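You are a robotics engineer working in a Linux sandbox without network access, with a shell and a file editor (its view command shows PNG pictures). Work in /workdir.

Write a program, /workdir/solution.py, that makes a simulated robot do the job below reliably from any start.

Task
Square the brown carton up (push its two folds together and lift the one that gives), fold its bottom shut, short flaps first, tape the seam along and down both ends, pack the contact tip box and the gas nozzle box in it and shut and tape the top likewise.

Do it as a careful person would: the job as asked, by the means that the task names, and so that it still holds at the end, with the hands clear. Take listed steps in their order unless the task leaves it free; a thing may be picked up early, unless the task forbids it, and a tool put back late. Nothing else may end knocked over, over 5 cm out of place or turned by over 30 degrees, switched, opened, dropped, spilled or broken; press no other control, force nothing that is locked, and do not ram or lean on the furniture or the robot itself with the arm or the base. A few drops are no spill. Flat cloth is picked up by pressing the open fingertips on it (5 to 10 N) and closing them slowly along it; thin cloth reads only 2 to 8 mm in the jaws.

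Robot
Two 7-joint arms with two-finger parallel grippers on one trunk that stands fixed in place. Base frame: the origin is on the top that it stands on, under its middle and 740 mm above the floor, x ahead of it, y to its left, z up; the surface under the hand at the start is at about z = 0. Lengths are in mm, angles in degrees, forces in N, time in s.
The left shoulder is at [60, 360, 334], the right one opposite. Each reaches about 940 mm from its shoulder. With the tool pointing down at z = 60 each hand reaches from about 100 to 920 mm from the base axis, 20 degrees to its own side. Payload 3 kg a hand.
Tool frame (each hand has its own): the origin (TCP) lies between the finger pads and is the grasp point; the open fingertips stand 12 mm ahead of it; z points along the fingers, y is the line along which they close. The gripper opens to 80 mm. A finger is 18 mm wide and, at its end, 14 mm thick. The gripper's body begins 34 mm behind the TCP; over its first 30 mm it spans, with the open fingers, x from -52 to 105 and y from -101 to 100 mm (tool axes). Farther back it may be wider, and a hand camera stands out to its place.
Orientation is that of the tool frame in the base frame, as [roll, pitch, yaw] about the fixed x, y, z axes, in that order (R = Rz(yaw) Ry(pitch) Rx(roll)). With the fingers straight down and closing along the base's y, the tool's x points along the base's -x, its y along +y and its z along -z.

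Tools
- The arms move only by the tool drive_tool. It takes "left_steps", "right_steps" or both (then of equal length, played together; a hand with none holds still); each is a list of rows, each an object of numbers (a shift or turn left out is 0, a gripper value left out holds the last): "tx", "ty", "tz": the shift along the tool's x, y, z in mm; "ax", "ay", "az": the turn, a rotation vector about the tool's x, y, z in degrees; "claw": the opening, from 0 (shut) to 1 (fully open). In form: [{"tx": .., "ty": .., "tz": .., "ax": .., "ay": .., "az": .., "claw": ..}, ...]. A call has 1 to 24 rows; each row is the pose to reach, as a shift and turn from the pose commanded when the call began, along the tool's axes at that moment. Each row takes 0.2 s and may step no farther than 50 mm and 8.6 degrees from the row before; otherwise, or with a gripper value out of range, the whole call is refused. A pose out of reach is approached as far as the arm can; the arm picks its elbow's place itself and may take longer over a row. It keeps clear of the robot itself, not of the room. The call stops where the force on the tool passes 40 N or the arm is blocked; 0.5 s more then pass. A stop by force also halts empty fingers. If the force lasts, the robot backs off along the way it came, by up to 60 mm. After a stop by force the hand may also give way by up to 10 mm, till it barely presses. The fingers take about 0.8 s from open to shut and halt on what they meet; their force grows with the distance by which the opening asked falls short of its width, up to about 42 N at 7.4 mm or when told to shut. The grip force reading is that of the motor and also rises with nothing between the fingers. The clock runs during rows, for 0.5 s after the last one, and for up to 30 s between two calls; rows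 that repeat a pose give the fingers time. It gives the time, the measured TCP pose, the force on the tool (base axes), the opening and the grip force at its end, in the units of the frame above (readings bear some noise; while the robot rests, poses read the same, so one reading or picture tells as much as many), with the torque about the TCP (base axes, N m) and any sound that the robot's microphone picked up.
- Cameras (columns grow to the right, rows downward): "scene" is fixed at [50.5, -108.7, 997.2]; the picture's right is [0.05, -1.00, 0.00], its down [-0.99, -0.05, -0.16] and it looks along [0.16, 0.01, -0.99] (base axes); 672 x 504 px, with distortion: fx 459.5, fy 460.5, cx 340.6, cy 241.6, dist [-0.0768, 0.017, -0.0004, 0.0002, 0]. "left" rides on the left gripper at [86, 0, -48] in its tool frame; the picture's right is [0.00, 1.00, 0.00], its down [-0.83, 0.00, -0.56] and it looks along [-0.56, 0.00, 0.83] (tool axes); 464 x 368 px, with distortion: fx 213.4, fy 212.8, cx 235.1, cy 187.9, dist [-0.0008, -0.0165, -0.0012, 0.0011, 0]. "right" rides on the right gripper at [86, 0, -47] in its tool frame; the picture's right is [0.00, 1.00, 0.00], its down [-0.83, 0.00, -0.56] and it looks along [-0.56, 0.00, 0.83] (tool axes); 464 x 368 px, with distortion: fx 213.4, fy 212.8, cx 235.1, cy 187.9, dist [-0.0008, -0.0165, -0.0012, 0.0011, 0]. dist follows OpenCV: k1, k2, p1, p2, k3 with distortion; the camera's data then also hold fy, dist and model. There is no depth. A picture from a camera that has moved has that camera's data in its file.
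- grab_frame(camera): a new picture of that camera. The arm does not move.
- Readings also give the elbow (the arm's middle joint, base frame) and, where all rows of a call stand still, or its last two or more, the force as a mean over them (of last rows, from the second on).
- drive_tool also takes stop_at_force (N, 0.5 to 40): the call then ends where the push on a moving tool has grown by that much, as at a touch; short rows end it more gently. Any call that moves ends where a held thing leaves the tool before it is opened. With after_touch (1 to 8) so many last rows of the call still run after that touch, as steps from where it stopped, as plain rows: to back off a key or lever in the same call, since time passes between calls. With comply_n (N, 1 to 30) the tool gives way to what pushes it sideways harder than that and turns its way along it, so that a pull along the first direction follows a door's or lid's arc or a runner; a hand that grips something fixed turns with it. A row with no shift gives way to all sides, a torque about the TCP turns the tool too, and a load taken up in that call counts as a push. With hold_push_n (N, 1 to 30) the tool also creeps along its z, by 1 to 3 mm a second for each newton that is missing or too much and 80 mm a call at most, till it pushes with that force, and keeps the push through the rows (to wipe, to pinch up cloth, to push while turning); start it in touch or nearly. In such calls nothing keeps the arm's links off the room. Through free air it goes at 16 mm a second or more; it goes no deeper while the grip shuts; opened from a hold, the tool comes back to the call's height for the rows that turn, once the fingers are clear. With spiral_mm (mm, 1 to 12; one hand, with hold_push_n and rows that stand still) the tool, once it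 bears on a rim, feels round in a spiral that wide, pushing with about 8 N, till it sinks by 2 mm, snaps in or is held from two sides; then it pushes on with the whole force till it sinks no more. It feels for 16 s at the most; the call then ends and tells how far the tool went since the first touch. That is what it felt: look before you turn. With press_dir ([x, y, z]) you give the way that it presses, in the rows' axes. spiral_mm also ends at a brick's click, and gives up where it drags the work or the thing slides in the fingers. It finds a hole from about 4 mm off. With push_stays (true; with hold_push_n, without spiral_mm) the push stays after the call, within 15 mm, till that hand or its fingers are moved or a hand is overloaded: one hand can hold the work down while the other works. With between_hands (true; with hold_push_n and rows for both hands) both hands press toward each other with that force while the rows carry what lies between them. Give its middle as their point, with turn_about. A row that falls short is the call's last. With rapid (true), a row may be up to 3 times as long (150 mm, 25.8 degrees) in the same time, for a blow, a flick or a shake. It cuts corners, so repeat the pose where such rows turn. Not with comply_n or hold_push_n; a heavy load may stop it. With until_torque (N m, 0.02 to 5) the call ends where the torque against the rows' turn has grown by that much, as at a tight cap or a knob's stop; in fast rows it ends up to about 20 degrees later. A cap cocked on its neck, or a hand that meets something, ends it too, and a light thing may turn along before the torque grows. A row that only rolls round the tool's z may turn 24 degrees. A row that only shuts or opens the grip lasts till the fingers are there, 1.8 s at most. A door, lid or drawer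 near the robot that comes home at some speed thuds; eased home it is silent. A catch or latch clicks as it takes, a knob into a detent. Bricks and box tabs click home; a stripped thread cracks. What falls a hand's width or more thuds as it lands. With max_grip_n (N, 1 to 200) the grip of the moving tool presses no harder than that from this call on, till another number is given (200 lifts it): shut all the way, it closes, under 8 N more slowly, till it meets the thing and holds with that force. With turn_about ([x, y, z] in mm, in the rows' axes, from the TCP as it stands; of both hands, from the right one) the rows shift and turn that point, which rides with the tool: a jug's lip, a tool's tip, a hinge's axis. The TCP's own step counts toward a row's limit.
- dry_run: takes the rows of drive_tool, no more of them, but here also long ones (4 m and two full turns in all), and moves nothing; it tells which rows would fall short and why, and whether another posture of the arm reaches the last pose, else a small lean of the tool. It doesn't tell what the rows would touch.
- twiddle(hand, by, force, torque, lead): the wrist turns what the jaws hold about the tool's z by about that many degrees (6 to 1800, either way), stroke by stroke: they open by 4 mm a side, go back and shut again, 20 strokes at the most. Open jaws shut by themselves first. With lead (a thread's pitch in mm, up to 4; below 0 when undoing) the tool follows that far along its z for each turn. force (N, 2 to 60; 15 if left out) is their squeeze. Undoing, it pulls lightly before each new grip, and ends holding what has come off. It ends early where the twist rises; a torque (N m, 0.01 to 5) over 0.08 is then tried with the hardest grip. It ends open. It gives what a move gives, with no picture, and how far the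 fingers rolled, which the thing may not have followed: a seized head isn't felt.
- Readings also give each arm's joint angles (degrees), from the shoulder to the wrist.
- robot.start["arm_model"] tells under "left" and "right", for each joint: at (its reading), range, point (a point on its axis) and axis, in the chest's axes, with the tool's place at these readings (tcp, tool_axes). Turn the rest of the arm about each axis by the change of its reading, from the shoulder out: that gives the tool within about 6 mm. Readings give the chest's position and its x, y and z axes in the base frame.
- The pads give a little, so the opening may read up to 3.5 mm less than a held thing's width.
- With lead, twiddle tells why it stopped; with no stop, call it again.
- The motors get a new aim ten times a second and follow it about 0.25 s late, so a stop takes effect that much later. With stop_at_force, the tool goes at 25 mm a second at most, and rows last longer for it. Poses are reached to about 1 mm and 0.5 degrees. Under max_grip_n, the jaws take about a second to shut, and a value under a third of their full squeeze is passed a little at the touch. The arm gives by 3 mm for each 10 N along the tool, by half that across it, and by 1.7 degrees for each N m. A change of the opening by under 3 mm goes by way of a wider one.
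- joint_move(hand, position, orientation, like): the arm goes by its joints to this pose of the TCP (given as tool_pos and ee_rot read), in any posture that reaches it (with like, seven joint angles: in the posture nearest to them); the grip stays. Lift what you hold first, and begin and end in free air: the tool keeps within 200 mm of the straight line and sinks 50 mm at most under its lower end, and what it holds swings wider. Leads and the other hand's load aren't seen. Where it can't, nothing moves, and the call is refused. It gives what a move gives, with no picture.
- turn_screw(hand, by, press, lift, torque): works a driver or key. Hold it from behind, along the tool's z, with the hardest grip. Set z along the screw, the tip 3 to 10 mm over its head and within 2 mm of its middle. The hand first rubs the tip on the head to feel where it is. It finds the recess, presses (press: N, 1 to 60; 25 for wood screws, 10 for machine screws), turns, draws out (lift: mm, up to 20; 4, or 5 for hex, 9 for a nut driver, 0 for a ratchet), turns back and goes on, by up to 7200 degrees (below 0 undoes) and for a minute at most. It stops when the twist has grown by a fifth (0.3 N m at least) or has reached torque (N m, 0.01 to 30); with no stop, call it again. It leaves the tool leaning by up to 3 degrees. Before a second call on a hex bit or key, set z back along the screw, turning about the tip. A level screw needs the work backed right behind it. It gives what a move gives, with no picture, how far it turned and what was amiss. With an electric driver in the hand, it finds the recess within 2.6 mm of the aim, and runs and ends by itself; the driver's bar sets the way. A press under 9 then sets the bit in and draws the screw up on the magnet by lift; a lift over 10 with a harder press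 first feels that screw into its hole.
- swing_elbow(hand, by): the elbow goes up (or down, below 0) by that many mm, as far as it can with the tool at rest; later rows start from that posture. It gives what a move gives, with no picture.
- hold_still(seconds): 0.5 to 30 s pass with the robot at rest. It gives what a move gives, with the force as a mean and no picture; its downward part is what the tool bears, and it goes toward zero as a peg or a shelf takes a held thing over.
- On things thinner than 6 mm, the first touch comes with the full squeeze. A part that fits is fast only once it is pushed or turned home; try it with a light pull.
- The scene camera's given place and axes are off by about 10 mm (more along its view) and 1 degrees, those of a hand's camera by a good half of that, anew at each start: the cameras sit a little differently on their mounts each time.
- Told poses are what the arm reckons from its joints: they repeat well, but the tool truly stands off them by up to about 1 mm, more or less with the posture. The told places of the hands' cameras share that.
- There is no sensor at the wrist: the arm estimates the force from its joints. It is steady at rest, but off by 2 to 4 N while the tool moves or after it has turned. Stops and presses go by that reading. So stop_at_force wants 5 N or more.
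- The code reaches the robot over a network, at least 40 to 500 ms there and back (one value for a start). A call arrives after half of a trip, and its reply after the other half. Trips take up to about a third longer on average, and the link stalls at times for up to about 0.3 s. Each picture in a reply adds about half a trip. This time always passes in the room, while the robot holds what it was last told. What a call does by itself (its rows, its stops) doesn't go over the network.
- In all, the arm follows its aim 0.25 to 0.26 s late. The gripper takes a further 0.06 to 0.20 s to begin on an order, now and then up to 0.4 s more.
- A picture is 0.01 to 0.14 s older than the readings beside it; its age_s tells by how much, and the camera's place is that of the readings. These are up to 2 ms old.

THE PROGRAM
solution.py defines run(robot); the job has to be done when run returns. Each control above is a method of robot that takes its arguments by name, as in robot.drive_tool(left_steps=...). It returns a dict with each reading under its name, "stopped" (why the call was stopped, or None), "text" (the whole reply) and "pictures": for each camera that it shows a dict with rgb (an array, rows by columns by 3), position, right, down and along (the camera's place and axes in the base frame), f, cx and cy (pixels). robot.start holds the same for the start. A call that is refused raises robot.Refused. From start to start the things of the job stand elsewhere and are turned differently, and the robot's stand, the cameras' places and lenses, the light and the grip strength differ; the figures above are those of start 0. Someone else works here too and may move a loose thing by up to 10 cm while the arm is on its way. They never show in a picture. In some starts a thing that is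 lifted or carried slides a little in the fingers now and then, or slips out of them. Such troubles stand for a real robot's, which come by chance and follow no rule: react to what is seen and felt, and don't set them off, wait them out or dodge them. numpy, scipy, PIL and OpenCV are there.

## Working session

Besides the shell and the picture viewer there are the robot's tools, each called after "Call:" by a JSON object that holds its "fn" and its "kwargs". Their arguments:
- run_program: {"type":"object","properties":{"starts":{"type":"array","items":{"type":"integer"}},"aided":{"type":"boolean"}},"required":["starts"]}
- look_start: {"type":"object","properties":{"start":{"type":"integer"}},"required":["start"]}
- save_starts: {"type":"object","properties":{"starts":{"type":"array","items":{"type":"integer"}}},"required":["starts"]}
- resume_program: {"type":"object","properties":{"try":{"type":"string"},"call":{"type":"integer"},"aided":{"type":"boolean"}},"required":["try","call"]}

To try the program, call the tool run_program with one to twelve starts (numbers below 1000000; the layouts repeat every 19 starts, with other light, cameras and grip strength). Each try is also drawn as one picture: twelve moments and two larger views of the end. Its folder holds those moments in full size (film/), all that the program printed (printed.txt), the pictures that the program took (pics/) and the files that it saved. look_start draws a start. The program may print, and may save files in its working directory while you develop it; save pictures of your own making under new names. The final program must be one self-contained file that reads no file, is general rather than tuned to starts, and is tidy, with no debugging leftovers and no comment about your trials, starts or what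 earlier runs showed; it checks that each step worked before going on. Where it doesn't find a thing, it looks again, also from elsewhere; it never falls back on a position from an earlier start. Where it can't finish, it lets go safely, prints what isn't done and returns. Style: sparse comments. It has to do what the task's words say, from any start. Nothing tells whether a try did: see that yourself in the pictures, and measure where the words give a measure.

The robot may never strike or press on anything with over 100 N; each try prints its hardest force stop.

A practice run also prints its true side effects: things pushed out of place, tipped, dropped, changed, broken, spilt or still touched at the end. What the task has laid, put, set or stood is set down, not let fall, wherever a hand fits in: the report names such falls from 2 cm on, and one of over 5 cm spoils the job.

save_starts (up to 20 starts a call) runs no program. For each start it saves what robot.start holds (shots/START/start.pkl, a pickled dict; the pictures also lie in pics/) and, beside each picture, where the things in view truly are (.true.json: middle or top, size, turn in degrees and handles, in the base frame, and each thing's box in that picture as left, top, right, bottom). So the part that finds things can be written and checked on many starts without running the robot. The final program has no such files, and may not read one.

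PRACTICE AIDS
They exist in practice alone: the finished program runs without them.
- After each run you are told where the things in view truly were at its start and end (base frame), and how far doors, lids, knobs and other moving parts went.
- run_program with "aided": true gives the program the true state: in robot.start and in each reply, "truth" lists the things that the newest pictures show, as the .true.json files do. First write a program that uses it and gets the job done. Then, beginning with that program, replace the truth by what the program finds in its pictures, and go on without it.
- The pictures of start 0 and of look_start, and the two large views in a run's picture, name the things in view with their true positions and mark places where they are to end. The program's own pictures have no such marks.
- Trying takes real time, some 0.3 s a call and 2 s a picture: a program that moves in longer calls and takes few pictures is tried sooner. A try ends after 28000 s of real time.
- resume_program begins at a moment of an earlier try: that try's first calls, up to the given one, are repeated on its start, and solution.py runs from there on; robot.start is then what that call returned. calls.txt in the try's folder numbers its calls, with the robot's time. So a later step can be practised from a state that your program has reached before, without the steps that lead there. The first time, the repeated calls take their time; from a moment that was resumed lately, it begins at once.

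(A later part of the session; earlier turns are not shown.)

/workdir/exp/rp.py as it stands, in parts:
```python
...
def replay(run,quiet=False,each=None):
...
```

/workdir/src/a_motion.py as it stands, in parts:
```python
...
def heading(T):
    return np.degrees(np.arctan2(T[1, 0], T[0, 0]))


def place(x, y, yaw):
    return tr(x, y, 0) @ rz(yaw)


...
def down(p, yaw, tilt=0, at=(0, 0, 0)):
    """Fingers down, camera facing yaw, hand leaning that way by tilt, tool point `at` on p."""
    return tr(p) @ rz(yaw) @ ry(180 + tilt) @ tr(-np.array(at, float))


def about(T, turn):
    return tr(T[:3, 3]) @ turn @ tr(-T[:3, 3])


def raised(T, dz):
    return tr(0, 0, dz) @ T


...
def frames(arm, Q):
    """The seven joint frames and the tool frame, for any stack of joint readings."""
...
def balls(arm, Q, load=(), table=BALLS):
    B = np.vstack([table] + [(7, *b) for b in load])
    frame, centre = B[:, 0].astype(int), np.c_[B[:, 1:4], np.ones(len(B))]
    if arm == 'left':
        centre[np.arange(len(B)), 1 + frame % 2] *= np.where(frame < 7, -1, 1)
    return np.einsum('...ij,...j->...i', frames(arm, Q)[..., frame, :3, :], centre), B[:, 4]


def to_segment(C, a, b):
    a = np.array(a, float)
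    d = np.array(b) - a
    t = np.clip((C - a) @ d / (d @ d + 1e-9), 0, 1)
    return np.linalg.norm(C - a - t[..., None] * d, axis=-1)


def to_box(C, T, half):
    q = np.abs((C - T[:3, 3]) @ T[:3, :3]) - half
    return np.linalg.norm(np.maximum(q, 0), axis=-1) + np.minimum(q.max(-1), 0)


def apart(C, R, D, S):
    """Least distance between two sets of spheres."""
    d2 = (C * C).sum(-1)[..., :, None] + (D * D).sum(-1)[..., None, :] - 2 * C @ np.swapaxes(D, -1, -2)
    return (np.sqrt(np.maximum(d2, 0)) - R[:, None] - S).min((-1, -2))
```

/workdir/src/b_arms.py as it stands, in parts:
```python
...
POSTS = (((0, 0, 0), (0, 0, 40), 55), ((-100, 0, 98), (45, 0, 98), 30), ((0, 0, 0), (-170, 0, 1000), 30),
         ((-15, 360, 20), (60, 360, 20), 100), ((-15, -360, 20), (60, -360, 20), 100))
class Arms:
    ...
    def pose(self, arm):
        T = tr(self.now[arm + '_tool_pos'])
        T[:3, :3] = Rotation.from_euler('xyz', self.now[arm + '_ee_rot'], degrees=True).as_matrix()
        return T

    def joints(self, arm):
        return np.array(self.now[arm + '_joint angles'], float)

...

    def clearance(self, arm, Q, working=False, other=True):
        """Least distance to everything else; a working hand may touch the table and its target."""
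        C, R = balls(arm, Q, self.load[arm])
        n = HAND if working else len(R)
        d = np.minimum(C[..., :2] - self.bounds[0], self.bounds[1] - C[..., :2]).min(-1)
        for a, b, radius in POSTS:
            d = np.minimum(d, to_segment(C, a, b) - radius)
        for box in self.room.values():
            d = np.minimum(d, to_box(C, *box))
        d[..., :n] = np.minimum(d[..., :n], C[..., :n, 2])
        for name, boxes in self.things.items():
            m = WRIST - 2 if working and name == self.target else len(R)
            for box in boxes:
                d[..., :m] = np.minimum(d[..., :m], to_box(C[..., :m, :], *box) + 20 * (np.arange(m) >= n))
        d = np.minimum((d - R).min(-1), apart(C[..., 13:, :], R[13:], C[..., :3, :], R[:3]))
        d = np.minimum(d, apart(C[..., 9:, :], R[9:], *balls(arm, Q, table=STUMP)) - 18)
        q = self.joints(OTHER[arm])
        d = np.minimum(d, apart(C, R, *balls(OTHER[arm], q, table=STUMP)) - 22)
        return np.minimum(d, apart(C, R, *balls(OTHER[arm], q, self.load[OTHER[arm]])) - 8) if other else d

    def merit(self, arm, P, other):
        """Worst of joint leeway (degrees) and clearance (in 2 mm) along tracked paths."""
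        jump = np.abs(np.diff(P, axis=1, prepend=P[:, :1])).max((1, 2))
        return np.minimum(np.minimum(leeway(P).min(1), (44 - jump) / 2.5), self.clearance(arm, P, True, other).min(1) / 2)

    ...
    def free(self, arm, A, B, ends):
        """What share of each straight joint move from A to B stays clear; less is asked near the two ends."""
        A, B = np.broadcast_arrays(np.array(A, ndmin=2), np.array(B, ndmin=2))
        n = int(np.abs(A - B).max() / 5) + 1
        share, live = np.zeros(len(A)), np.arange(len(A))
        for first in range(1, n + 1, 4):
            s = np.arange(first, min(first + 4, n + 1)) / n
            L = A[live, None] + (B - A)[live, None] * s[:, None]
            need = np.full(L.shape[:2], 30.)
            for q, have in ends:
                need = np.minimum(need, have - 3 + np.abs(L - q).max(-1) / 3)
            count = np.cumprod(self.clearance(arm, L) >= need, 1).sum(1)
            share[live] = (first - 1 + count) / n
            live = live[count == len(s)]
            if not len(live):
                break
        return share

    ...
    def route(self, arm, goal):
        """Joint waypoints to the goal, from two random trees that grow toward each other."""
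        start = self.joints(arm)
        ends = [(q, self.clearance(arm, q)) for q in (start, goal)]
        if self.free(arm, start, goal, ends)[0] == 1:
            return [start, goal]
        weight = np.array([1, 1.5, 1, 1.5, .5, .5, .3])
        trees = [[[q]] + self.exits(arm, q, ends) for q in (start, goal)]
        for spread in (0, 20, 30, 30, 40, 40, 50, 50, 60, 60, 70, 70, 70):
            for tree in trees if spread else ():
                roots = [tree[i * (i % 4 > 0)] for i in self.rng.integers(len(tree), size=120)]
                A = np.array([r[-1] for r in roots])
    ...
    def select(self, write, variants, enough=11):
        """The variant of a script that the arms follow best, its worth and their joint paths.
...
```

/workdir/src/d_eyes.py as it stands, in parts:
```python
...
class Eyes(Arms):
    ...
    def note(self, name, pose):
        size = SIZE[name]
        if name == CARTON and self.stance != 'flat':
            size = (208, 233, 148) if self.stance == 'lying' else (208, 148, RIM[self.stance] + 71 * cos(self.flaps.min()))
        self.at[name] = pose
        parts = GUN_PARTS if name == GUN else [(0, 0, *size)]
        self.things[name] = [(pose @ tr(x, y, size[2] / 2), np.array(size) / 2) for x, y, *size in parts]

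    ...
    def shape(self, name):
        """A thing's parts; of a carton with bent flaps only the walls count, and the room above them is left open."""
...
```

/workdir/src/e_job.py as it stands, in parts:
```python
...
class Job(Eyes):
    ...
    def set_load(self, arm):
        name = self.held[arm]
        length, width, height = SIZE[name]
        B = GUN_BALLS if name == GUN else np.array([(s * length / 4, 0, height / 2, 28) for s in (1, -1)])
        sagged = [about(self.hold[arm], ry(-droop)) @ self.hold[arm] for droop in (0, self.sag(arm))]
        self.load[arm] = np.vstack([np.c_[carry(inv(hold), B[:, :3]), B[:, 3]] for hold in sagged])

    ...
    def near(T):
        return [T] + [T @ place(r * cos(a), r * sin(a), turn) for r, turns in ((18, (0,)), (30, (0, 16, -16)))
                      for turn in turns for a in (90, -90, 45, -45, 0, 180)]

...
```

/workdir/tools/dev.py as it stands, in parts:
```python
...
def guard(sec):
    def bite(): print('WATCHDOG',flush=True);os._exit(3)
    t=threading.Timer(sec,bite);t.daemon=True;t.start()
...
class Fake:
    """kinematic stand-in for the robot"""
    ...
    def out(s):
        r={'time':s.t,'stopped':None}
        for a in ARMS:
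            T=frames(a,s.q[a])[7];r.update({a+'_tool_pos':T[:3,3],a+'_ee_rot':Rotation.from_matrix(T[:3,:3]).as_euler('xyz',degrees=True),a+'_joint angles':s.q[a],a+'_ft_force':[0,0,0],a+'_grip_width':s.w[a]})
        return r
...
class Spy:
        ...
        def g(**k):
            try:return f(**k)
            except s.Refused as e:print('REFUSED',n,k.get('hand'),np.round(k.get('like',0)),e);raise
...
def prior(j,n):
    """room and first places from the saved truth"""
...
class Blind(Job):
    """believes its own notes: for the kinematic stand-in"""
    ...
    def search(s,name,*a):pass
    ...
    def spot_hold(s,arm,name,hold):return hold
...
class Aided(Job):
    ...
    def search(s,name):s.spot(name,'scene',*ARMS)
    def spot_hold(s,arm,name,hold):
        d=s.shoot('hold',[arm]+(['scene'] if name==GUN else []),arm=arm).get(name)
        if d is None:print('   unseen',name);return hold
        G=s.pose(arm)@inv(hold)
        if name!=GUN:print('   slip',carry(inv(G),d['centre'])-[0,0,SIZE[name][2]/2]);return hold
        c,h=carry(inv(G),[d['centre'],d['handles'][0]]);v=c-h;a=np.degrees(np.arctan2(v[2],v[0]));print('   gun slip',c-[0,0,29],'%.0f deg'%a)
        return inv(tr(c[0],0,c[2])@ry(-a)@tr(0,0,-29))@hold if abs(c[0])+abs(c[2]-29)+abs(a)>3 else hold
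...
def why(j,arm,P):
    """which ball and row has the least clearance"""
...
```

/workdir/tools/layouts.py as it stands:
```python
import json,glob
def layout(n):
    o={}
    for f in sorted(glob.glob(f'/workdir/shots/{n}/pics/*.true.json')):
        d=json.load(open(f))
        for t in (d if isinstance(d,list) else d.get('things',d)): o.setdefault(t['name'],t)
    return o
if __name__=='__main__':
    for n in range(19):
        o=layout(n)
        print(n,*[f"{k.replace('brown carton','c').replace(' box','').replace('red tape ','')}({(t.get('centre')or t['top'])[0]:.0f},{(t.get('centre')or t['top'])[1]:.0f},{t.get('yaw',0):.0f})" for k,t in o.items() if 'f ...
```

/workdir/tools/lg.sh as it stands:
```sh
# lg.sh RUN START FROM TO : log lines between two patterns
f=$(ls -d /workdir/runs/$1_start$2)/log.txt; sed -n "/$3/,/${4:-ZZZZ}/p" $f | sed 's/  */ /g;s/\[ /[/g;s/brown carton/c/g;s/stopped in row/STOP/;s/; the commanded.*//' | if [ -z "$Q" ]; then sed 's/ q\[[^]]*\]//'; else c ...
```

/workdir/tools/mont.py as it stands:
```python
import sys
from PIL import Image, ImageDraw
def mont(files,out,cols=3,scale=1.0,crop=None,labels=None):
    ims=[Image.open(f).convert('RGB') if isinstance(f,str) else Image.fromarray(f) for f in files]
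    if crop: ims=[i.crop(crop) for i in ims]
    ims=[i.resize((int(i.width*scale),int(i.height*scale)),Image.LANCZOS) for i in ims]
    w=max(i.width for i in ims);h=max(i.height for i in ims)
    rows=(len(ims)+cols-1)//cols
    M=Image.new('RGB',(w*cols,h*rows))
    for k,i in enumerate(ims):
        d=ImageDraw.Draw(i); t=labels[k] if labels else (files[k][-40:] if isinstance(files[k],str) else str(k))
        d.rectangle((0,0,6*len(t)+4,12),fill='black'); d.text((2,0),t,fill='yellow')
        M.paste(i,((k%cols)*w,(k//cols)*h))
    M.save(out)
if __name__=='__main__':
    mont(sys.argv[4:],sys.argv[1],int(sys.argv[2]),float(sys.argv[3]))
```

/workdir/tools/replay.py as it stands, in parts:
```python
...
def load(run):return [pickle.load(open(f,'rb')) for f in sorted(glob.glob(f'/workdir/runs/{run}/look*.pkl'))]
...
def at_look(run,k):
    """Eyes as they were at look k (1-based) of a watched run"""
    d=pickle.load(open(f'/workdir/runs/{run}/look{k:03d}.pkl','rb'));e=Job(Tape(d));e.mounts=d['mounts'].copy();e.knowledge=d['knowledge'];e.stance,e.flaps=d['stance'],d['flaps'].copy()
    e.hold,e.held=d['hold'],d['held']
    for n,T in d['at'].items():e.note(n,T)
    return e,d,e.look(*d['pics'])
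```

```bash
cd /workdir; grep -E "^[0-9]+ 11(0[89]|1[0-9]|2[0-9])\." runs/047_start46/calls.txt | tr '\n' ';'; grep edge runs/047_start46/log.txt | cut -c1-160; cat > exp/c46.py <<'E'
exec(open('/workdir/tools/replay.py').read())
e,d,V=at_look('047_start46',69)
print(d['truth'].get('leaflet'),[ (k,pickle.load(open(f'/workdir/runs/047_start46/look{k:03d}.pkl','rb'))['truth'].get('leaflet')) for k in (67,72)])
e.things.pop(GUN)
for b in BOXES:e.things.pop(b,None)
e.hold['right']=e.spot_hold('right',GUN,e.hold['right']);e.set_load('right');e.bounds=np.array([[-350,-728],[740,856.]])
L=place(555,-158,pickle.load(open('/workdir/runs/047_start46/look067.pkl','rb'))['truth']['leaflet']['yaw']+90);e.room['leaflet']=(L@tr(0,0,128)@ry(36),np.array([8,215,160]))
for seed in range(3):
  e.rng=np.random.default_rng(seed)
  way=e.route('right',np.array([-32,11,-60,157,-155,-19,46.]))
  for A,B in zip(way,way[1:]):
    Q=A+(B-A)*np.linspace(0,1,30)[:,None];C,R=balls('right',Q,e.load['right']);D=to_box(C,*e.room['leaflet'])-R;i,k=np.unravel_index(D.argmin(),D.shape)
    print(seed,B.round().astype(int),frames('right',B)[7][:3,3].round(),'leaflet %.0f ball %d at %d'%(D.min(),k,i),C[i,k].round())
E
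python3 exp/c46.py; python3 - <<'E'
import glob,pickle
for f in sorted(glob.glob('/workdir/runs/047_start44/look*.pkl')):
    d=pickle.load(open(f,'rb'));t=d['truth'].get('blanket weight')
    if t:print(f[-7:-4],round(d['now']['time']),t['centre'],t['size'],end='; ')
E
```

```text
625 1109.5 s drive_tool;626 1109.7 s grab_frame;627 1115.2 s joint_move;628 1119.2 s joint_move;629 1121.5 s joint_move;630 1122.9 s joint_move;631 1125.1 s drive_tool;632 1125.3 s grab_frame;633 1128.8 s joint_move;   edge 740.0 [-350. -728.  740.  856.] {'wall fittings -728.0': array([-550., -728.]), 'leaflet': array([ 556., -156.])} [ 3.   0.7 -7.5 -0.3  0.4  1.  -1.9  6
{'name': 'leaflet', 'centre': [555.0, -158.0, 128.0], 'size': [420.0, 188.0, 257.0], 'yaw': -104.0, 'tilt': 0, 'foot_top_z': [0.0, 257.0]} [(67, {'name': 'leaflet', 'centre': [555.0, -158.0, 128.0], 'size': [420.0, 188.0, 257.0], 'yaw': -104.0, 'tilt': 0, 'foot_top_z': [0.0, 257.0]}), (72, {'name': 'leaflet', 'centre': [569.0, -221.0, 128.0], 'size': [420.0, 188.0, 257.0], 'yaw': -114.0, 'tilt': 0, 'foot_top_z': [0.0, 257.0]})]
0 [  9  20 -26 108  18 116 -69] [ 459. -412.  270.] leaflet -66 ball 30 at 19 [ 586. -159.  174.]
0 [  3   2 -39 149 -61  50 -12] [ 328. -676.  153.] leaflet -40 ball 31 at 3 [ 540. -352.  179.]
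0 [ -22    4  -50  157 -156  -25   31] [ 180. -545.  116.] leaflet 82 ball 37 at 28 [ 335. -423.   37.]
0 [ -32   11  -60  157 -155  -19   46] [  78. -587.   91.] leaflet 87 ball 37 at 0 [ 318. -408.   44.]
1 [ 17  13  -1 113  25  91 -27] [ 486. -144.  264.] leaflet -37 ball 37 at 27 [570.  -6.  99.]
1 [ -14    3  -57  158 -118  -25   28] [ 282. -579.  140.] leaflet -63 ball 35 at 3 [ 570. -200.  154.]
1 [ -32   11  -60  157 -155  -19   46] [  78. -587.   91.] leaflet 131 ball 35 at 0 [ 368. -519.  120.]
2 [ 18   3 -16 110   6  92 -64] [ 533. -327.  344.] leaflet -44 ball 35 at 13 [600.  40. 163.]
2 [ -25   -1  -13  147 -112   -6    8] [ 468. -548.  197.] leaflet -65 ball 35 at 5 [ 581. -379.  240.]
2 [ -32   11  -60  157 -155  -19   46] [  78. -587.   91.] leaflet -32 ball 32 at 0 [ 570. -368.  209.]
039 625 [251.0, 693.0, 23.0] [40.0, 40.0, 46.0]; 040 625 [251.0, 693.0, 23.0] [40.0, 40.0, 46.0]; 065 983 [106.0, 693.0, 23.0] [40.0, 40.0, 46.0]; 066 983 [106.0, 693.0, 23.0] [40.0, 40.0, 46.0]; 
```

```bash
cd /workdir; python3 - <<'E'
s=open('src/b_arms.py').read()
a=s.index("    def clearance(self");b=s.index("    def merit(self")
s=s[:a]+'''    def distances(self, arm, Q, working=False, other=True):
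        """The arm's distance to each obstacle (last axis); a working hand may touch the table and its target."""
        C, R = balls(arm, Q, self.load[arm])
        n, q = HAND if working else len(R), self.joints(OTHER[arm])
        found = [np.minimum(C[..., :2] - self.bounds[0], self.bounds[1] - C[..., :2]).min(-1), C[..., :n, 2]]
        found += [to_segment(C, a, b) - radius for a, b, radius in POSTS] + [to_box(C, *box) for box in self.room.values()]
        for name, boxes in self.things.items():
            m = WRIST - 2 if working and name == self.target else len(R)
            found += [to_box(C[..., :m, :], *box) + 20 * (np.arange(m) >= n) for box in boxes]
        found = [(d - R[:d.shape[-1]]).min(-1) for d in found]
        found += [apart(C[..., 13:, :], R[13:], C[..., :3, :], R[:3]),
                  apart(C[..., 9:, :], R[9:], *balls(arm, Q, table=STUMP)) - 18,
                  apart(C, R, *balls(OTHER[arm], q, table=STUMP)) - 22]
        if other:
            found.append(apart(C, R, *balls(OTHER[arm], q, self.load[OTHER[arm]])) - 8)
        return np.stack(found, -1)

    def clearance(self, arm, Q, working=False, other=True):
        return self.distances(arm, Q, working, other).min(-1)

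'''+s[b:]
s=s.replace('''            need = np.full(L.shape[:2], 30.)
            for q, have in ends:
                need = np.minimum(need, have - 3 + np.abs(L - q).max(-1) / 3)
            count = np.cumprod(self.clearance(arm, L) >= need, 1).sum(1)
''','''            need = 30
            for q, have in ends:
                need = np.minimum(need, have - 3 + np.abs(L - q).max(-1, keepdims=True) * (1 / 3 - have.clip(None, 0) / 60))
            count = np.cumprod((self.distances(arm, L) >= need).all(-1), 1).sum(1)
''')
s=s.replace("ends = [(q, self.clearance(arm, q)) for q in (start, goal)]","ends = [(q, self.distances(arm, q)) for q in (start, goal)]")
s=s.replace("less is asked near the two ends.","less is asked near an end that is close to something.")
open('src/b_arms.py','w').write(s)
E
cat > exp/gh.py <<'E'
exec(open('/workdir/tools/dev.py').read())
guard(550)
for n in map(int,sys.argv[1].split(',')):
    f=Fake(n);j=Blind(f);j.n=n;prior(j,n);home=j.at[GUN];j.things.pop(GUN);j.things.pop(CARTON)
    for a in ARMS:f.q[a]=REST.copy();f.T[a]=frames(a,REST)[7]
    j.now=f.out();j.aim={a:j.pose(a) for a in ARMS};print(n,home[:2,3],round(heading(home)))
    for x,yaw,tilt in ((-45,180,25),(-45,180,12),(-45,180,3),(-50,180,-5),(-47,0,-8),(-50,0,4),(-62,0,15)):
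        hold=down([x,-17.4,30],yaw,tilt);o=[]
        for r in (0,12,-12,20,-20):
            w=lambda T:[{'right':raised(T,62)},{'right':[T,T@tr(0,0,-62)]}]
            o.append('%3.0f/%3.0f'%tuple(j.select(w,[(T@about(hold,rx(r))@hold,) for T in S],9)[1] for S in ([home],j.near(home))))
        print('  ',x,yaw,tilt,*o,flush=True)
E
python3 exp/gh.py 0,2,6 > /tmp/a.txt & python3 exp/gh.py 8,16 > /tmp/b.txt; wait; cat /tmp/a.txt /tmp/b.txt
```

```text
0 [ 150. -508.] -9
   -45 180 25 -99/  0 -14/  2 -99/ -7 -10/  4 -99/-99
   -45 180 12 -99/  1 -11/  3 -99/-99  -6/  5 -99/-99
   -45 180 3 -99/  2  -8/  5 -99/ -8  -4/  5 -99/-99
   -50 180 -5 -49/  2  -7/  5 -99/-19 -99/  5 -99/-99
   -47 0 -8 -99/  1 -11/  4 -99/-49  -6/  4 -99/-99
   -50 0 4 -99/  2  -8/  6 -99/-11 -99/  4 -99/-99
   -62 0 15 -99/  2  -8/  1 -99/ -1 -99/  6 -99/ -7
2 [ 134. -580.] -11
   -45 180 25   9/  9   3/ 10  -8/ 12   4/  6 -99/ 11
   -45 180 12  11/ 11   2/ 10  -8/  8   4/  5  -5/  3
   -45 180 3   7/  7   3/  6  -5/ 10   1/  6  -6/  2
   -50 180 -5   9/ 10   4/  6  -7/  9  -3/  6 -99/  7
   -47 0 -8  11/ 11  -4/  8  -6/  8   3/  5 -99/  1
   -50 0 4   9/  9   3/  5  -9/  9  -2/  6 -14/  6
   -62 0 15   4/ 10   4/  7   8/ 12  -5/  6  -7/ 13
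6 [ 144. -545.] 13
   -45 180 25   6/ 11   4/  5   1/ 13  -2/  5  -5/ 11
   -45 180 12   6/  9 -14/  5 -99/ 13   2/  6 -99/  3
   -45 180 3   6/  8 -11/  7  -3/  6   6/  7 -11/  3
   -50 180 -5   6/  9 -10/  6  -3/  8   6/  8 -11/  1
   -47 0 -8   6/  9 -12/  6 -99/ 13   3/  6 -99/ -5
   -50 0 4   6/  9 -10/  6  -3/  7   6/  8 -11/  0
   -62 0 15   6/  9   2/  6 -99/  8   6/  9 -99/  2
8 [ 139. -520.] 3
   -45 180 25 -11/  6  -3/  5 -99/  7   2/  4 -99/  5
   -45 180 12 -10/  9  -2/  6 -99/ -4 -99/  5 -99/-99
   -45 180 3 -17/  6  -2/  5 -99/ -1 -99/  6 -99/ -5
   -50 180 -5  -9/  9  -1/  3 -99/  2 -99/  8 -99/ -9
   -47 0 -8 -10/  9  -2/  6 -99/-10 -99/  5 -99/-99
   -50 0 4 -28/  8  -1/  3 -99/  2 -99/  7 -99/ -9
   -62 0 15  -9/ 10  -2/  4 -99/ -4 -99/  7 -99/-99
16 [ 125. -587.] -10
   -45 180 25  11/ 11   4/ 10  -1/ 12   5/  5 -99/  9
   -45 180 12  13/ 13   3/  9  -4/  7   2/  5  -2/  3
   -45 180 3   6/  8   4/  6 -49/  7  -3/  6 -15/  3
   -50 180 -5   8/  9   4/  5  -6/ 10  -6/  5  -9/  7
   -47 0 -8  11/ 11   4/  8  -2/  6  -0/  5 -49/  1
   -50 0 4   9/  9   5/  5  -6/  8  -6/  5  -1/  5
   -62 0 15   3/  9   6/  6  10/ 10  -8/  7  -8/ 12
```

```bash
cd /workdir; W=175 Q=1 bash tools/lg.sh 047 46 "stand it upright" "pack the" | grep -v "^[0-9]* [lr] p.*[0-9]\] *$" | head -24; echo; W=130 bash tools/lg.sh 047 44 "fold the bottom" "tape the bottom" | grep -v "^[0-9]* [lr] p.*w[0-9]* *$"
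```

```text
===== stand it upright 553 20:55:43
 > roll_script [180, -13, -165, 25] 3 l[62 33 -75 170 79 101 -170] m1 c3 r[79 15 -41 161 117 74 -152] m13 c46 1.3s
REFUSED joint_move left [62. 33. -75. 170. 79. 101. -170.] it found no way there; nothing moved
567 FAIL l p[260 316 122] lag[0. 0. 0.] 0.0d F[0 1 3] w40 q[55 30 -78 167 68 100 -170] 
 see#32 brown c bottom up s 0.84 0.87 [262.9 125.2] 93.7 err [2.9 1.7] -0.1 [90. 90. 90. 90.] skew -1 90
568 FAIL l p[260 317 122] lag[0. 0. 0.] 0.0d F[-1 0 3] w40 q[55 30 -78 167 68 100 -170] 
568 FAIL r p[272 -21 107] lag[0. 0. 0.] 0.0d F[2 0 -3] w40 q[75 14 -35 160 118 73 -152] 
 see#33 brown c bottom up slr 0.84 0.94 [261.8 125.2] 93.7 err [1.8 1.7] -0.1 [90. 90. 90. 90.] skew 0 90
 > roll_script [180, -13, -165, 25] 3 l[62 33 -75 170 79 101 -170] m1 c3 r[79 15 -40 161 117 74 -152] m13 c46 1.4s
REFUSED joint_move left [62. 33. -75. 170. 79. 101. -170.] it found no way there; nothing moved
594 FAIL l p[260 316 122] lag[0. 0. 0.] 0.0d F[0 1 4] w40 q[54 30 -78 167 69 100 -170] 
 see#34 brown c bottom up s 0.84 0.88 [262.7 125.2] 93.7 err [2.7 1.7] -0.2 [90. 90. 90. 90.] skew -1 90
596 FAIL l p[260 316 122] lag[0. 0. 0.] 0.0d F[0 0 3] w40 q[54 30 -78 167 69 100 -170] 
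596 FAIL r p[272 -21 107] lag[0. 0. 0.] 0.0d F[0 1 -3] w40 q[75 14 -36 160 118 73 -152] 
 see#35 brown c bottom up slr 0.84 0.94 [261.9 125.2] 93.7 err [1.9 1.7] -0.1 [90. 90. 90. 90.] skew -0 90
 > roll_script [180, -13, -165, 25] 3 l[62 33 -75 170 79 101 -170] m1 c3 r[79 15 -40 161 117 74 -152] m13 c46 1.5s
REFUSED joint_move left [62. 33. -75. 170. 79. 101. -170.] it found no way there; nothing moved
622 FAIL l p[260 318 123] lag[0. 0. 0.] 0.0d F[0 1 3] w40 q[54 30 -78 167 68 100 -170] 
 see#36 brown c bottom up s 0.84 0.87 [262.8 125.3] 93.8 err [2.8 1.8] -0.0 [90. 90. 90. 90.] skew -1 90
623 FAIL l p[260 318 122] lag[0. 0. 0.] 0.0d F[1 1 3] w40 q[54 30 -78 167 68 100 -170] 
623 FAIL r p[273 -21 107] lag[0. 0. 0.] 0.0d F[0 1 -2] w40 q[76 14 -37 160 118 73 -152] 
 see#37 brown c bottom up slr 0.84 0.93 [261.7 125.1] 93.7 err [1.7 1.6] -0.2 [90. 90. 90. 90.] skew 0 90
 > roll_script [180, -13, -165, 25] 3 l[62 33 -75 170 79 101 -170] m1 c3 r[79 15 -41 161 117 74 -152] m13 c46 1.3s
REFUSED joint_move left [62. 33. -75. 170. 79. 101. -170.] it found no way there; nothing moved

===== fold the bottom 322 20:49:40
 > short_script [np.int64(1), 'left', -1] 7 l[-27 -73 52 164 49 83 -194] m7 c19 0.2s
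 see#17 brown c bottom up rs 0.66 0.79 [277.1 125.9] 90.8 err [0.8 -0.1] 1.0 [0. -0. 0. 0.] skew 1 90
 see#18 brown c bottom up slr 0.65 0.89 [282. 128.9] 93.0 err [0.7 0.6] 1.4 [53. -0. -0. 0.] skew 3 87
 flaps [50. 0. 0. 0.]
 > short_script [np.int64(-1), 'right', -1] 14 r[-1 -17 56 138 17 53 -140] m33 c28 0.1s
 see#19 brown c bottom up ls 0.64 0.87 [282. 129.2] 93.0 err [0.8 0.7] 1.5 [53. -0. -0. 0.] skew 3 87
 see#20 brown c bottom up slr 0.65 0.92 [278.1 127.2] 92.8 err [1. 0.5] 1.4 [53. 53. -0. -0.] skew 3 87
 flaps [50. 50. 0. 0.]
 > first_long_script [-1, 'left'] 14 l[-74 51 106 133 -32 85 -122] m14 c60 r[-20 -24 85 127 29 58 46] m20 c54 0.3s
 see#21 brown c bottom up s 0.11 0.90 [328.5 -8.1] 125.6 err [51.5 -135.1] 34.4 [53. 53. -0. -0.] skew -0 87
 see#22 brown c bottom up slr 0.59 0.92 [277.5 129.1] 93.1 err [0.4 2.1] 1.8 [53. 53. -0. -0.] skew 3 87
 flaps [50. 45. 0. 0.]
 > first_long_script [-1, 'left'] 15 l[-68 70 106 132 -44 96 -110] m16 c42 r[-20 -24 85 127 28 58 46] m21 c58 0.3s
 see#23 brown c bottom up s 0.12 0.81 [322.1 0.3] 125.5 err [45. -126.7] 34.3 [53. 53. -0. -0.] skew -0 87
 see#24 brown c bottom up slr 0.59 0.93 [277.7 129. ] 92.9 err [0.6 2. ] 1.6 [53. 53. -0. -0.] skew 3 87
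 flaps [50. 45. 0. 0.]
 > first_long_script [-1, 'left'] 15 l[-68 70 106 131 -44 96 -110] m16 c43 r[-20 -24 85 127 29 58 46] m21 c58 0.3s
 see#25 brown c bottom up s 0.12 0.80 [321.9 0.5] 125.5 err [44.8 -126.5] 34.2 [53. 53. -0. -0.] skew -0 87
 see#26 brown c bottom up slr 0.60 0.92 [277.6 129. ] 93.0 err [0.5 2. ] 1.7 [53. 53. -0. -0.] skew 3 87
 flaps [50. 45. 0. 0.]
 > first_long_script [-1, 'left'] 15 l[-68 70 106 131 -44 96 -110] m16 c43 r[-20 -24 85 127 28 58 46] m21 c58 0.3s
 see#27 brown c bottom up s 0.13 0.80 [322.1 -0.1] 125.6 err [45. -127.1] 34.3 [53. 53. -0. -0.] skew -0 87
 see#28 brown c bottom up slr 0.60 0.93 [277.6 128.9] 93.0 err [0.5 1.9] 1.7 [53. 53. -0. -0.] skew 3 87
 flaps [50. 45. 0. 0.]
 > first_long_script [-1, 'left'] 15 l[-68 70 106 131 -44 96 -110] m16 c43 r[-20 -24 85 127 29 58 46] m21 c58 0.3s
 see#29 brown c bottom up s 0.13 0.80 [321.6 0.5] 125.6 err [44.5 -126.5] 34.3 [53. 53. -0. -0.] skew -0 87
 see#30 brown c bottom up slr 0.60 0.91 [277.5 129.2] 92.9 err [0.4 2.2] 1.6 [53. 53. -0. -0.] skew 3 87
 flaps [50. 45. 0. 0.]
 > first_long_script [-1, 'left'] 15 l[-68 70 106 131 -44 96 -110] m16 c42 r[-20 -24 85 127 29 58 46] m21 c58 0.4s
 see#31 brown c bottom up s 0.13 0.80 [321.7 0.2] 125.5 err [44.6 -126.8] 34.2 [53. 53. -0. -0.] skew -0 87
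 see#32 brown c bottom up slr 0.60 0.93 [277.6 128.8] 92.9 err [0.5 1.8] 1.6 [53. 53. -0. -0.] skew 3 87
 flaps [50. 45. 0. 0.]
 > first_long_script [-1, 'left'] 15 l[-68 70 106 131 -44 96 -110] m16 c43 r[-20 -24 85 127 29 58 46] m21 c58 0.3s
 see#33 brown c bottom up s 0.13 0.74 [276.2 130.6] 95.0 err [-0.9 3.6] 3.7 [53. 53. -0. -0.] skew 0 87
 see#34 brown c bottom up slr 0.67 0.95 [274. 128.4] 93.7 err [1. 0.6] 1.1 [83. 88. -1. 42.] skew 3 87
 flaps [55. 55. 0. 30.]
 > second_long_script [np.int64(1), 'right', 10] 13 r[33 -7 43 134 -6 48 76] m33 c63 0.1s
 see#35 brown c bottom up ls 0.65 0.94 [274.5 129.2] 93.7 err [1.5 1.2] 1.2 [83. 88. -1. 42.] skew 3 87
 see#36 brown c bottom up slr 0.73 0.94 [273.4 132. ] 93.9 err [1.3 0.7] 0.6 [86. 85. 42. 34.] skew 1 90
 flaps [60. 55. 70. 25.]
===== tape the bottom 583 20:54:33
```

```bash
cd /workdir; cat runs/04[67]_start*/log.txt | grep "see#" | grep " err " | grep -v LOST | python3 -c "
import sys,re,numpy as np
o=[]
for l in sys.stdin:
    m=re.search(r'see#\d+ (\S+ \S+).*? ([slr]+) (-?\d\.\d\d) (\d\.\d\d) .*err \[\s*(\S+)\s+(\S+?)\s*\]',l)
    o.append((m[1][:5],m[2],float(m[3]),float(m[4]),np.hypot(float(m[5]),float(m[6]))))
for n in sorted({x[0] for x in o}):
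    a=np.array([x[2:] for x in o if x[0]==n]);g=a[a[:,2]<12];print(n,len(a),'good scores',np.sort(g[:,0])[:12],'bad',a[a[:,2]>=12].round(2).tolist())
"; cat > exp/r180.py <<'E'
exec(open('/workdir/tools/dev.py').read())
guard(550)
n=int(sys.argv[1]);f=Fake(n);j=Blind(f);j.n=n;prior(j,n)
for b in (*BOXES,GUN):j.things.pop(b)
for a in ARMS:f.q[a]=REST.copy();f.T[a]=frames(a,REST)[7]
j.now=f.out();j.aim={a:j.pose(a) for a in ARMS};j.stance='bottom up';j.flaps[:]=90
for x in (264,274,288,300):
  o=[]
  for y in (90,105,120,132):
    j.note(CARTON,place(x,y,90));j.work=place(min(x,276),126,90)
    v,w,P=j.select(j.roll_script,[(180,-13,r,l) for r in (-165,-180) for l in (15,25)],99);o.append('%d:%.0f%s'%(y,w,v[2:]))
  print(n,x,*o,why(j,'left',P['left'])[:60],flush=True)
E
python3 exp/r180.py 8 > /tmp/a.txt & python3 exp/r180.py 1 > /tmp/b.txt; wait; cat /tmp/a.txt /tmp/b.txt
```

```text
8 264 90:5(-165, 15) 105:5(-165, 15) 120:6(-165, 15) 132:7(-165, 15) left row 29/30 c11 leeway 6 [(11, 'stump', 0), (34, 'post3',
8 274 90:6(-165, 15) 105:7(-165, 15) 120:7(-165, 15) 132:8(-165, 15) left row 29/30 c21 leeway 7 [(21, 'stump', 0), (43, 'post3',
8 288 90:8(-165, 15) 105:8(-165, 15) 120:8(-165, 15) 132:9(-165, 25) left row 29/30 c24 leeway 8 [(24, 'stump', 0), (47, 'post3',
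8 300 90:9(-165, 15) 105:9(-165, 25) 120:9(-165, 25) 132:9(-165, 25) left row 29/30 c24 leeway 8 [(24, 'stump', 0), (47, 'post3',
1 264 90:5(-165, 15) 105:5(-165, 15) 120:6(-165, 15) 132:7(-165, 15) left row 29/30 c11 leeway 6 [(11, 'stump', 0), (34, 'post3',
1 274 90:6(-165, 15) 105:7(-165, 15) 120:7(-165, 15) 132:8(-165, 15) left row 29/30 c21 leeway 7 [(21, 'stump', 0), (43, 'post3',
1 288 90:8(-165, 15) 105:8(-165, 15) 120:8(-165, 15) 132:9(-165, 25) left row 29/30 c24 leeway 8 [(24, 'stump', 0), (47, 'post3',
1 300 90:9(-165, 15) 105:9(-165, 25) 120:9(-165, 25) 132:9(-165, 25) left row 29/30 c24 leeway 8 [(24, 'stump', 0), (47, 'post3',
Traceback (most recent call last):
  File "<string>", line 6, in <module>
    o.append((m[1][:5],m[2],float(m[3]),float(m[4]),np.hypot(float(m[5]),float(m[6]))))
              ~^^^
TypeError: 'NoneType' object is not subscriptable
```

```bash
cd /workdir; cat runs/04[67]_start*/log.txt | grep "see#" | grep " err " | grep -v LOST | python3 -c "
import sys,re,numpy as np
o=[]
for l in sys.stdin:
    m=re.search(r'see#\d+ (\S+ \S+).*? ([slr]+) (-?\d\.\d\d) (\d\.\d\d) .*err \[\s*(\S+)\s+(\S+?)\s*\]',l)
    if m:o.append((m[1][:5],m[2],float(m[3]),float(m[4]),np.hypot(float(m[5]),float(m[6]))))
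    else:print(l[:120].strip())
for n in sorted({x[0] for x in o}):
    a=np.array([x[2:] for x in o if x[0]==n]);g=a[a[:,2]<12];print(n,len(a),'good scores',np.sort(g[:,0])[:14],'bad',a[a[:,2]>=12].round(2).tolist())
" | tail -12; cat src/c_vision.py
```

```text
see#3 contact  lrslrlr 0.71 0.88 [357.3  13.8] 70.3 err [0.3 0.8] 0.3
see#7 contact  r 0.82 0.96 [357.9  13.5] 70.4 err [0.9 0.5] 0.4
see#43 contact  r 0.80 0.96 [ 443.3 -479.4] 0.1 err [-0.7 -0.4] 0.1
see#3 contact  lrslrlr 0.82 0.92 [ 296.  -134.7] 108.3 err [-1.  -0.7] 0.3
see#5 contact  r 0.87 0.95 [ 298.2 -133.2] 108.3 err [1.2 0.8] 0.3
see#51 contact  r 0.47 0.90 [ 421.8 -482.4] 0.2 err [ 1.8 -2.4] 0.2
see#3 contact  lrslrlr 0.81 0.96 [ 248.6 -139.2] 136.2 err [-0.4 -0.2] 0.2
see#4 contact  l 0.89 0.96 [ 249.3 -138. ] 136.0 err [0.3 1. ] -0.0
see#50 contact  r 0.83 0.96 [ 295.6 -399.5] -179.9 err [-0.4  0.5] 0.1
brown 374 good scores [0.1  0.13 0.13 0.16 0.17 0.17 0.18 0.2  0.23 0.23 0.28 0.29 0.3  0.32] bad [[0.11, 0.9, 144.58], [0.12, 0.81, 134.45], [0.12, 0.8, 134.2], [0.13, 0.8, 134.83], [0.13, 0.8, 134.1], [0.13, 0.8, 134.42]]
gas n 28 good scores [0.6  0.6  0.61 0.65 0.68 0.68 0.68 0.68 0.68 0.71 0.71 0.72 0.73 0.73] bad []
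red t 75 good scores [0.54 0.56 0.56 0.59 0.59 0.59 0.6  0.6  0.61 0.61 0.61 0.62 0.62 0.62] bad []
# ---------------------------------------------------------------- seeing

CAMERAS = ('scene', 'left', 'right')
CELL = 4


def ramp(x, low, high):
    return np.clip((x - low) / (high - low), 0, 1)


def colours(rgb):
    """How much each pixel looks like each material, with the bench as the white balance."""
    red, green, blue = np.moveaxis(100 * np.log(cv2.GaussianBlur(rgb, (0, 0), .9) + 6), 2, 0)
    warm, tint = (red - blue) / 2, green - (red + blue) / 2
    bench = np.array([-2.5, 12])
    for _ in range(4):
        near = (np.abs(warm - bench[0]) < 9) & (tint > .6 * bench[1]) & (tint < 26)
        if near.mean() < .04:
            break
        bench = np.median(warm[near][::5]), np.clip(np.median(tint[near][::5]), 8, 18)
    warm -= bench[0] + 2.5
    plain = ramp(np.abs(warm + 2), 15, 9)
    kinds = {'bench': plain * ramp(tint, .35 * bench[1], .7 * bench[1]) * ramp(tint, 36, 28),
             'card': ramp(warm, 10, 17) * ramp(tint, -16, -8) * ramp(tint, 38, 28),
             'red': ramp(-tint - .4 * warm, -1, 4) * ramp(warm, 6, 12), 'warmth': warm,
             'yellow': ramp(tint - .45 * warm, -1, 4) * ramp(warm, 14, 24), 'blue': ramp(warm, -20, -34)}
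    kinds['card'] *= 1 - kinds['yellow'] * ramp(tint, 12, 18)
    white = ramp(warm, 22, 14) * (1 - kinds['bench']) * ramp(green, 425, 460)
    kinds.update(flat=kinds['card'] * ramp(warm, 48, 38), roll=np.minimum(kinds['card'] + kinds['red'], 1),
                 paper=1 - kinds['bench'], ground=np.maximum(kinds['bench'], kinds['card'] * ramp(warm, 48, 38)))
    kinds.update({k + ' box': np.minimum(kinds[k] + white, 1) for k in ('blue', 'yellow')})
    return {k: v.astype(np.float32) for k, v in kinds.items()}


def sample(image, u, mode=cv2.INTER_LINEAR):
    grid = u.astype(np.float32).reshape(-1, u.shape[-2], 2)
    values = cv2.remap(image, grid, None, mode, borderMode=cv2.BORDER_REPLICATE)
    return values.reshape(u.shape[:-1] + image.shape[2:])


class View:
    """A picture, with the correction of its camera's mount and the depth at which the robot hides things."""

    def __init__(self, camera, picture, mount, centres, radii):
        self.camera, self.picture, self.mount = camera, picture, mount
        self.told = np.eye(4)
        self.told[:3] = np.transpose([picture[k] for k in ('right', 'down', 'along', 'position')])
        rgb = np.asarray(picture['rgb'], np.float32)
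        self.rgb, self.kinds, self.size = cv2.GaussianBlur(rgb, (0, 0), .7), colours(rgb), np.array(rgb.shape[1::-1])
        self.focus = np.array([picture['f'], picture.get('fy', picture['f'])])
        self.middle = np.array([picture['cx'], picture['cy']])
        self.lens = np.array(picture.get('dist', np.zeros(5)), float)
        grid = np.stack(np.meshgrid(*[np.arange(0., n + 6, 6) for n in self.size]), -1)
        rays = np.dstack([(grid - self.middle) / self.focus, np.ones(grid.shape[:2])])
        C = carry(inv(self.pose()), centres)
        along = rays / np.linalg.norm(rays, axis=2, keepdims=True) @ C.T
        far = (C * C).sum(1)
        hit = (far - along ** 2 < radii ** 2) & (along > 0) & (far > (radii + 15) ** 2)
        self.depth = np.where(hit, along, 1e4).min(2).astype(np.float32)

    def pose(self):
        return self.told @ tr(self.mount[:3]) @ rot(self.mount[3:])

    def pixels(self, C):
        x, y = np.moveaxis(C[..., :2] / np.maximum(C[..., 2:], 1), -1, 0)
        (k1, k2, p1, p2, k3), (fx, fy), (cx, cy) = self.lens.tolist(), self.focus.tolist(), self.middle.tolist()
        r = np.minimum(x * x + y * y, 2.5)
        g = 1 + r * (k1 + r * (k2 + r * k3))
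        return np.stack([cx + fx * (x * g + 2 * p1 * x * y + p2 * (r + 2 * x * x)),
                         cy + fy * (y * g + 2 * p2 * x * y + p1 * (r + 2 * y * y))], -1).clip(-999, 9999)

    def project(self, points):
        """Pixels of these points, how far they are, and which of them are in plain view."""
        back = inv(self.pose()).astype(points.dtype)
        C = points @ back[:3, :3].T + back[:3, 3]
        u, far = self.pixels(C), np.sqrt(np.einsum('...i,...i', C, C))
        inside = (C[..., 2] > 10) & (np.minimum(u[..., 0], u[..., 1]) > 2) & (u[..., 0] < self.size[0] - 3) & (u[..., 1] < self.size[1] - 3)
        return u, far, inside & (sample(self.depth, u / 6, cv2.INTER_NEAREST) > far)


def rectangle(length, width, x=0, y=0):
    return np.array([(1, 1), (-1, 1), (-1, -1), (1, -1)]) * (length / 2, width / 2) + (x, y)


def disc(radius, x=0, y=0, n=32):
    return np.c_[cos(np.arange(n) * 360 / n), sin(np.arange(n) * 360 / n)] * radius + (x, y)


class Prism:
    """A convex upright part of a thing, with points along its edges and the two faces that meet at each."""

    def __init__(self, kind, plan, low, high, step=7):
        self.kind, self.plan, self.low, self.high = kind, plan, low, high
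        sides = np.roll(plan, -1, 0) - plan
        out = np.c_[sides[:, 1], -sides[:, 0], 0 * sides[:, 0]] / np.linalg.norm(sides, axis=1)[:, None]
        self.normals = np.vstack([out, (0, 0, -1), (0, 0, 1)])
        self.offsets = np.r_[(out[:, :2] * plan).sum(1), -low, high]
        rows = []
        for i, (a, b) in enumerate(zip(plan, plan + sides)):
            for A, B, other in (((*a, low), (*b, low), -2), ((*a, high), (*b, high), -1), ((*a, low), (*a, high), (i - 1) % len(plan))):
                d = np.subtract(B, A)
                n = int(round(np.linalg.norm(d) / step))
                rows += [(A + d * (k + .5) / n, d / np.linalg.norm(d), out[i], self.normals[other]) for k in range(n)]
        self.points, self.tangents, self.first, self.second = np.reshape(rows, (-1, 4, 3)).transpose(1, 0, 2)

    def entry(self, eye, rays):
        """How far each ray goes before it enters the part."""
        slope = rays @ self.normals.T
        t = (self.offsets - self.normals @ eye) / np.where(np.abs(slope) < 1e-9, 1e-9, slope)
        near, far = np.where(slope < 0, t, -1e9).max(1), np.where(slope < 0, 1e9, t).min(1)
        return np.where((near < far) & (far > 0), near, np.inf)


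def contour(view, parts, T):
    """The points of a thing's outline that this view shows: each with its way along, its way out and its part."""
    eye, found = carry(inv(T), view.pose()[:3, 3]), []
    for k, part in enumerate(parts):
        to_eye = eye - part.points
        a, b = (part.first * to_eye).sum(1, keepdims=True), (part.second * to_eye).sum(1, keepdims=True)
        keep = (a * b < 0)[:, 0]
        out = (part.first * np.abs(b) + part.second * np.abs(a))[keep]
        out /= np.linalg.norm(out, axis=1, keepdims=True)
        far = np.linalg.norm(to_eye[keep], axis=1, keepdims=True)
        rays = out * 2.5 / view.focus[0] - to_eye[keep] / far
        clear = np.ones(len(rays), bool)
        for other in parts:
            if other is not part:
                clear &= other.entry(eye, rays) > (1e8 if other.kind == part.kind else far[:, 0] - 6)
        found.append(np.c_[part.points[keep], part.tangents[keep], out, np.full(len(out), k)][clear])
    found = np.vstack(found)
    return found[view.project(carry(T, found[:, :3]))[2]] if len(found) else found


def measure(view, parts, T, points, reach):
    """For outline points: the picture's normal, the way to the best edge along it, and that edge's strength."""
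    u, along, out = (view.project(carry(T, points[:, :3] + d))[0] for d in (0, points[:, 3:6], points[:, 6:9]))
    normal = (along - u)[:, ::-1] * (1, -1)
    normal /= np.linalg.norm(normal, axis=1, keepdims=True) * np.sign((normal * (out - u)).sum(1, keepdims=True)) + 1e-9
    steps = np.arange(-int(reach) - 4, int(reach) + 5.)
    line = u[:, None] + steps[:, None] * normal[:, None]
    fits = np.zeros((len(u), len(steps) - 6))
    for k in np.unique(points[:, 9]).astype(int):
        kind, mine = parts[k].kind, points[:, 9] == k
        inner = sample(view.kinds[kind], line[mine])
        outer = sample(view.kinds['ground'], line[mine]) if 'box' in kind else 1 - inner
        fits[mine] = np.maximum(inner[:, :-6], inner[:, 1:-5]) * np.maximum(outer[:, 6:], outer[:, 5:-1])
    rgb = sample(view.rgb, line)
    change = rgb[:, 4:-2] - rgb[:, 2:-4]
    change = np.linalg.norm(change - .6 * change.mean(2, keepdims=True), axis=2)
    worth = (np.sqrt(change) * fits * np.exp(-(steps[3:-3] / reach) ** 2))[:, 1:-1]
    worth *= (change[:, 1:-1] >= change[:, 2:]) & (change[:, 1:-1] > change[:, :-2])
    i, best = np.arange(len(u)), worth.argmax(1) + 1
    a, b, c = (change[i, best + d] for d in (-1, 0, 1))
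    offset = steps[3 + best] + np.clip((c - a) / (2 * (2 * b - a - c) + 1e-6), -.5, .5)
    return normal, offset, ramp(fits[i, best], .2, .6) * (worth.max(1) > 0)


def fit(views, parts, frame, spread, knowledge=None, reaches=(12, 9, 6, 4, 3, 3)):
    """Moves a thing, whose pose is frame(values), till its outline lies on the pictures' edges.

    With knowledge (the information matrix of the mounts) it corrects the mounts too. It returns the values, the share
    and number of outline points that found an edge, and the mounts' change with their new information matrix."""
    n, m = len(spread), 6 * len(CAMERAS)
    size = n + m + len(views)
    prior = np.diag(np.r_[1 / np.square(spread), np.full(m, 1e6), np.full(len(views), 2)])
    if knowledge is not None:
        prior[n:n + m, n:n + m] = knowledge
    x, before = np.zeros(size), [v.mount for v in views]
    for reach in reaches:
        H, g, met, count = prior.copy(), -prior @ x, np.zeros(len(parts)), np.zeros(len(parts))
        T = frame(x[:n])
        moved = np.array([frame(x[:n] + d) for d in np.eye(n) * .1])
        for k, view in enumerate(views):
            at = n + 6 * CAMERAS.index(view.camera)
            view.mount = before[k] + x[at:at + 6]
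            points = contour(view, parts, T)
            if len(points) < 4:
                continue
            normal, offset, strength = measure(view, parts, T, points, reach)
            offset -= x[n + m + k]
            back = inv(view.pose())
            C = carry(back @ T, points[:, :3])
            shifted = [carry(back @ M, points[:, :3]) for M in moved] + [C - d * .1 for d in np.eye(3)]
            shifted += [C - np.cross(d, C) * np.radians(.1) for d in np.eye(3)]
            J = np.zeros((len(C), size))
            J[:, np.r_[:n, at:at + 6]] = ((view.pixels(np.array(shifted)) - view.pixels(C)) * normal).sum(2).T * 10
            J[:, n + m + k] = 1
            weight = strength / (1 + (offset / (reach / 2.5)) ** 2) ** 2
            sharp = min(1, np.linalg.norm(view.focus) / np.median(C[:, 2]))
            weight *= sharp * min(1, 100 / len(C))
            H, g = H + (J.T * weight) @ J, g + J.T @ (weight * offset)
            np.add.at(met, points[:, 9].astype(int), sharp * strength * (np.abs(offset) < 1.8))
            np.add.at(count, points[:, 9].astype(int), sharp)
        x += np.linalg.solve(H, g)
    for view, mount in zip(views, before):
        view.mount = mount
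    share = np.mean([a / (b + 3) for a, b, part in zip(met, count, parts) if len(part.points)])
    return x[:n], share, count.sum(), x[n:n + m], inv(inv(H)[n:n + m, n:n + m])


class Chart:
    """The pictures laid on the bench as seen from above."""

    def __init__(self, views, low, high):
        self.views = views
        self.cells = np.stack(np.meshgrid(*map(np.arange, low, high, (CELL, CELL)), indexing='ij'), -1).astype(np.float32)

    def layer(self, z):
        return np.dstack([self.cells, np.full(self.cells.shape[:2], z, np.float32)])

    def evidence(self, kind, low, high, unseen=0):
        """From -1 to 1: whether that material fills the column between these heights."""
        total, weights = .02 * unseen, .02
        for view in self.views:
            u, far, seen = view.project(self.layer(low))
            top, _, top_seen = (u, far, seen) if high == low else view.project(self.layer(high))
            share = np.minimum(np.where(seen, sample(view.kinds[kind], u), 1), np.where(top_seen, sample(view.kinds[kind], top), 1))
            weight = (seen | top_seen) * np.minimum(view.focus[0] / far, 1) ** 2
            total, weights = total + weight * (2 * share - 1), weights + weight
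        return (total / weights).astype(np.float32)

    def match(self, terms, yaws, bonus=0):
        """The best pose for terms of (evidence, plan, weight of the plan's surround), and its score."""
        best = (-9, None)
        for yaw in yaws:
            score = bonus
            for evidence, plan, surround in terms:
                corners = plan @ rz(yaw)[:2, :2].T / CELL
                r = int(np.abs(corners).max()) + 5
                inner = cv2.fillConvexPoly(np.zeros((2 * r + 1,) * 2, np.uint8), ((corners[:, ::-1] + r) * 16).astype(np.int32), 1, 8, 4)
                ring = cv2.dilate(inner, np.ones((7, 7), np.uint8)) - inner
                kernel = inner / inner.sum() - surround * ring / ring.sum()
                score = score + cv2.filter2D(evidence, -1, kernel, borderType=cv2.BORDER_CONSTANT) / (1 + surround) / len(terms)
            i = np.unravel_index(score.argmax(), score.shape)
            if score[i] > best[0]:
                best = (score[i], place(*self.cells[i], yaw))
        return best[::-1]
```

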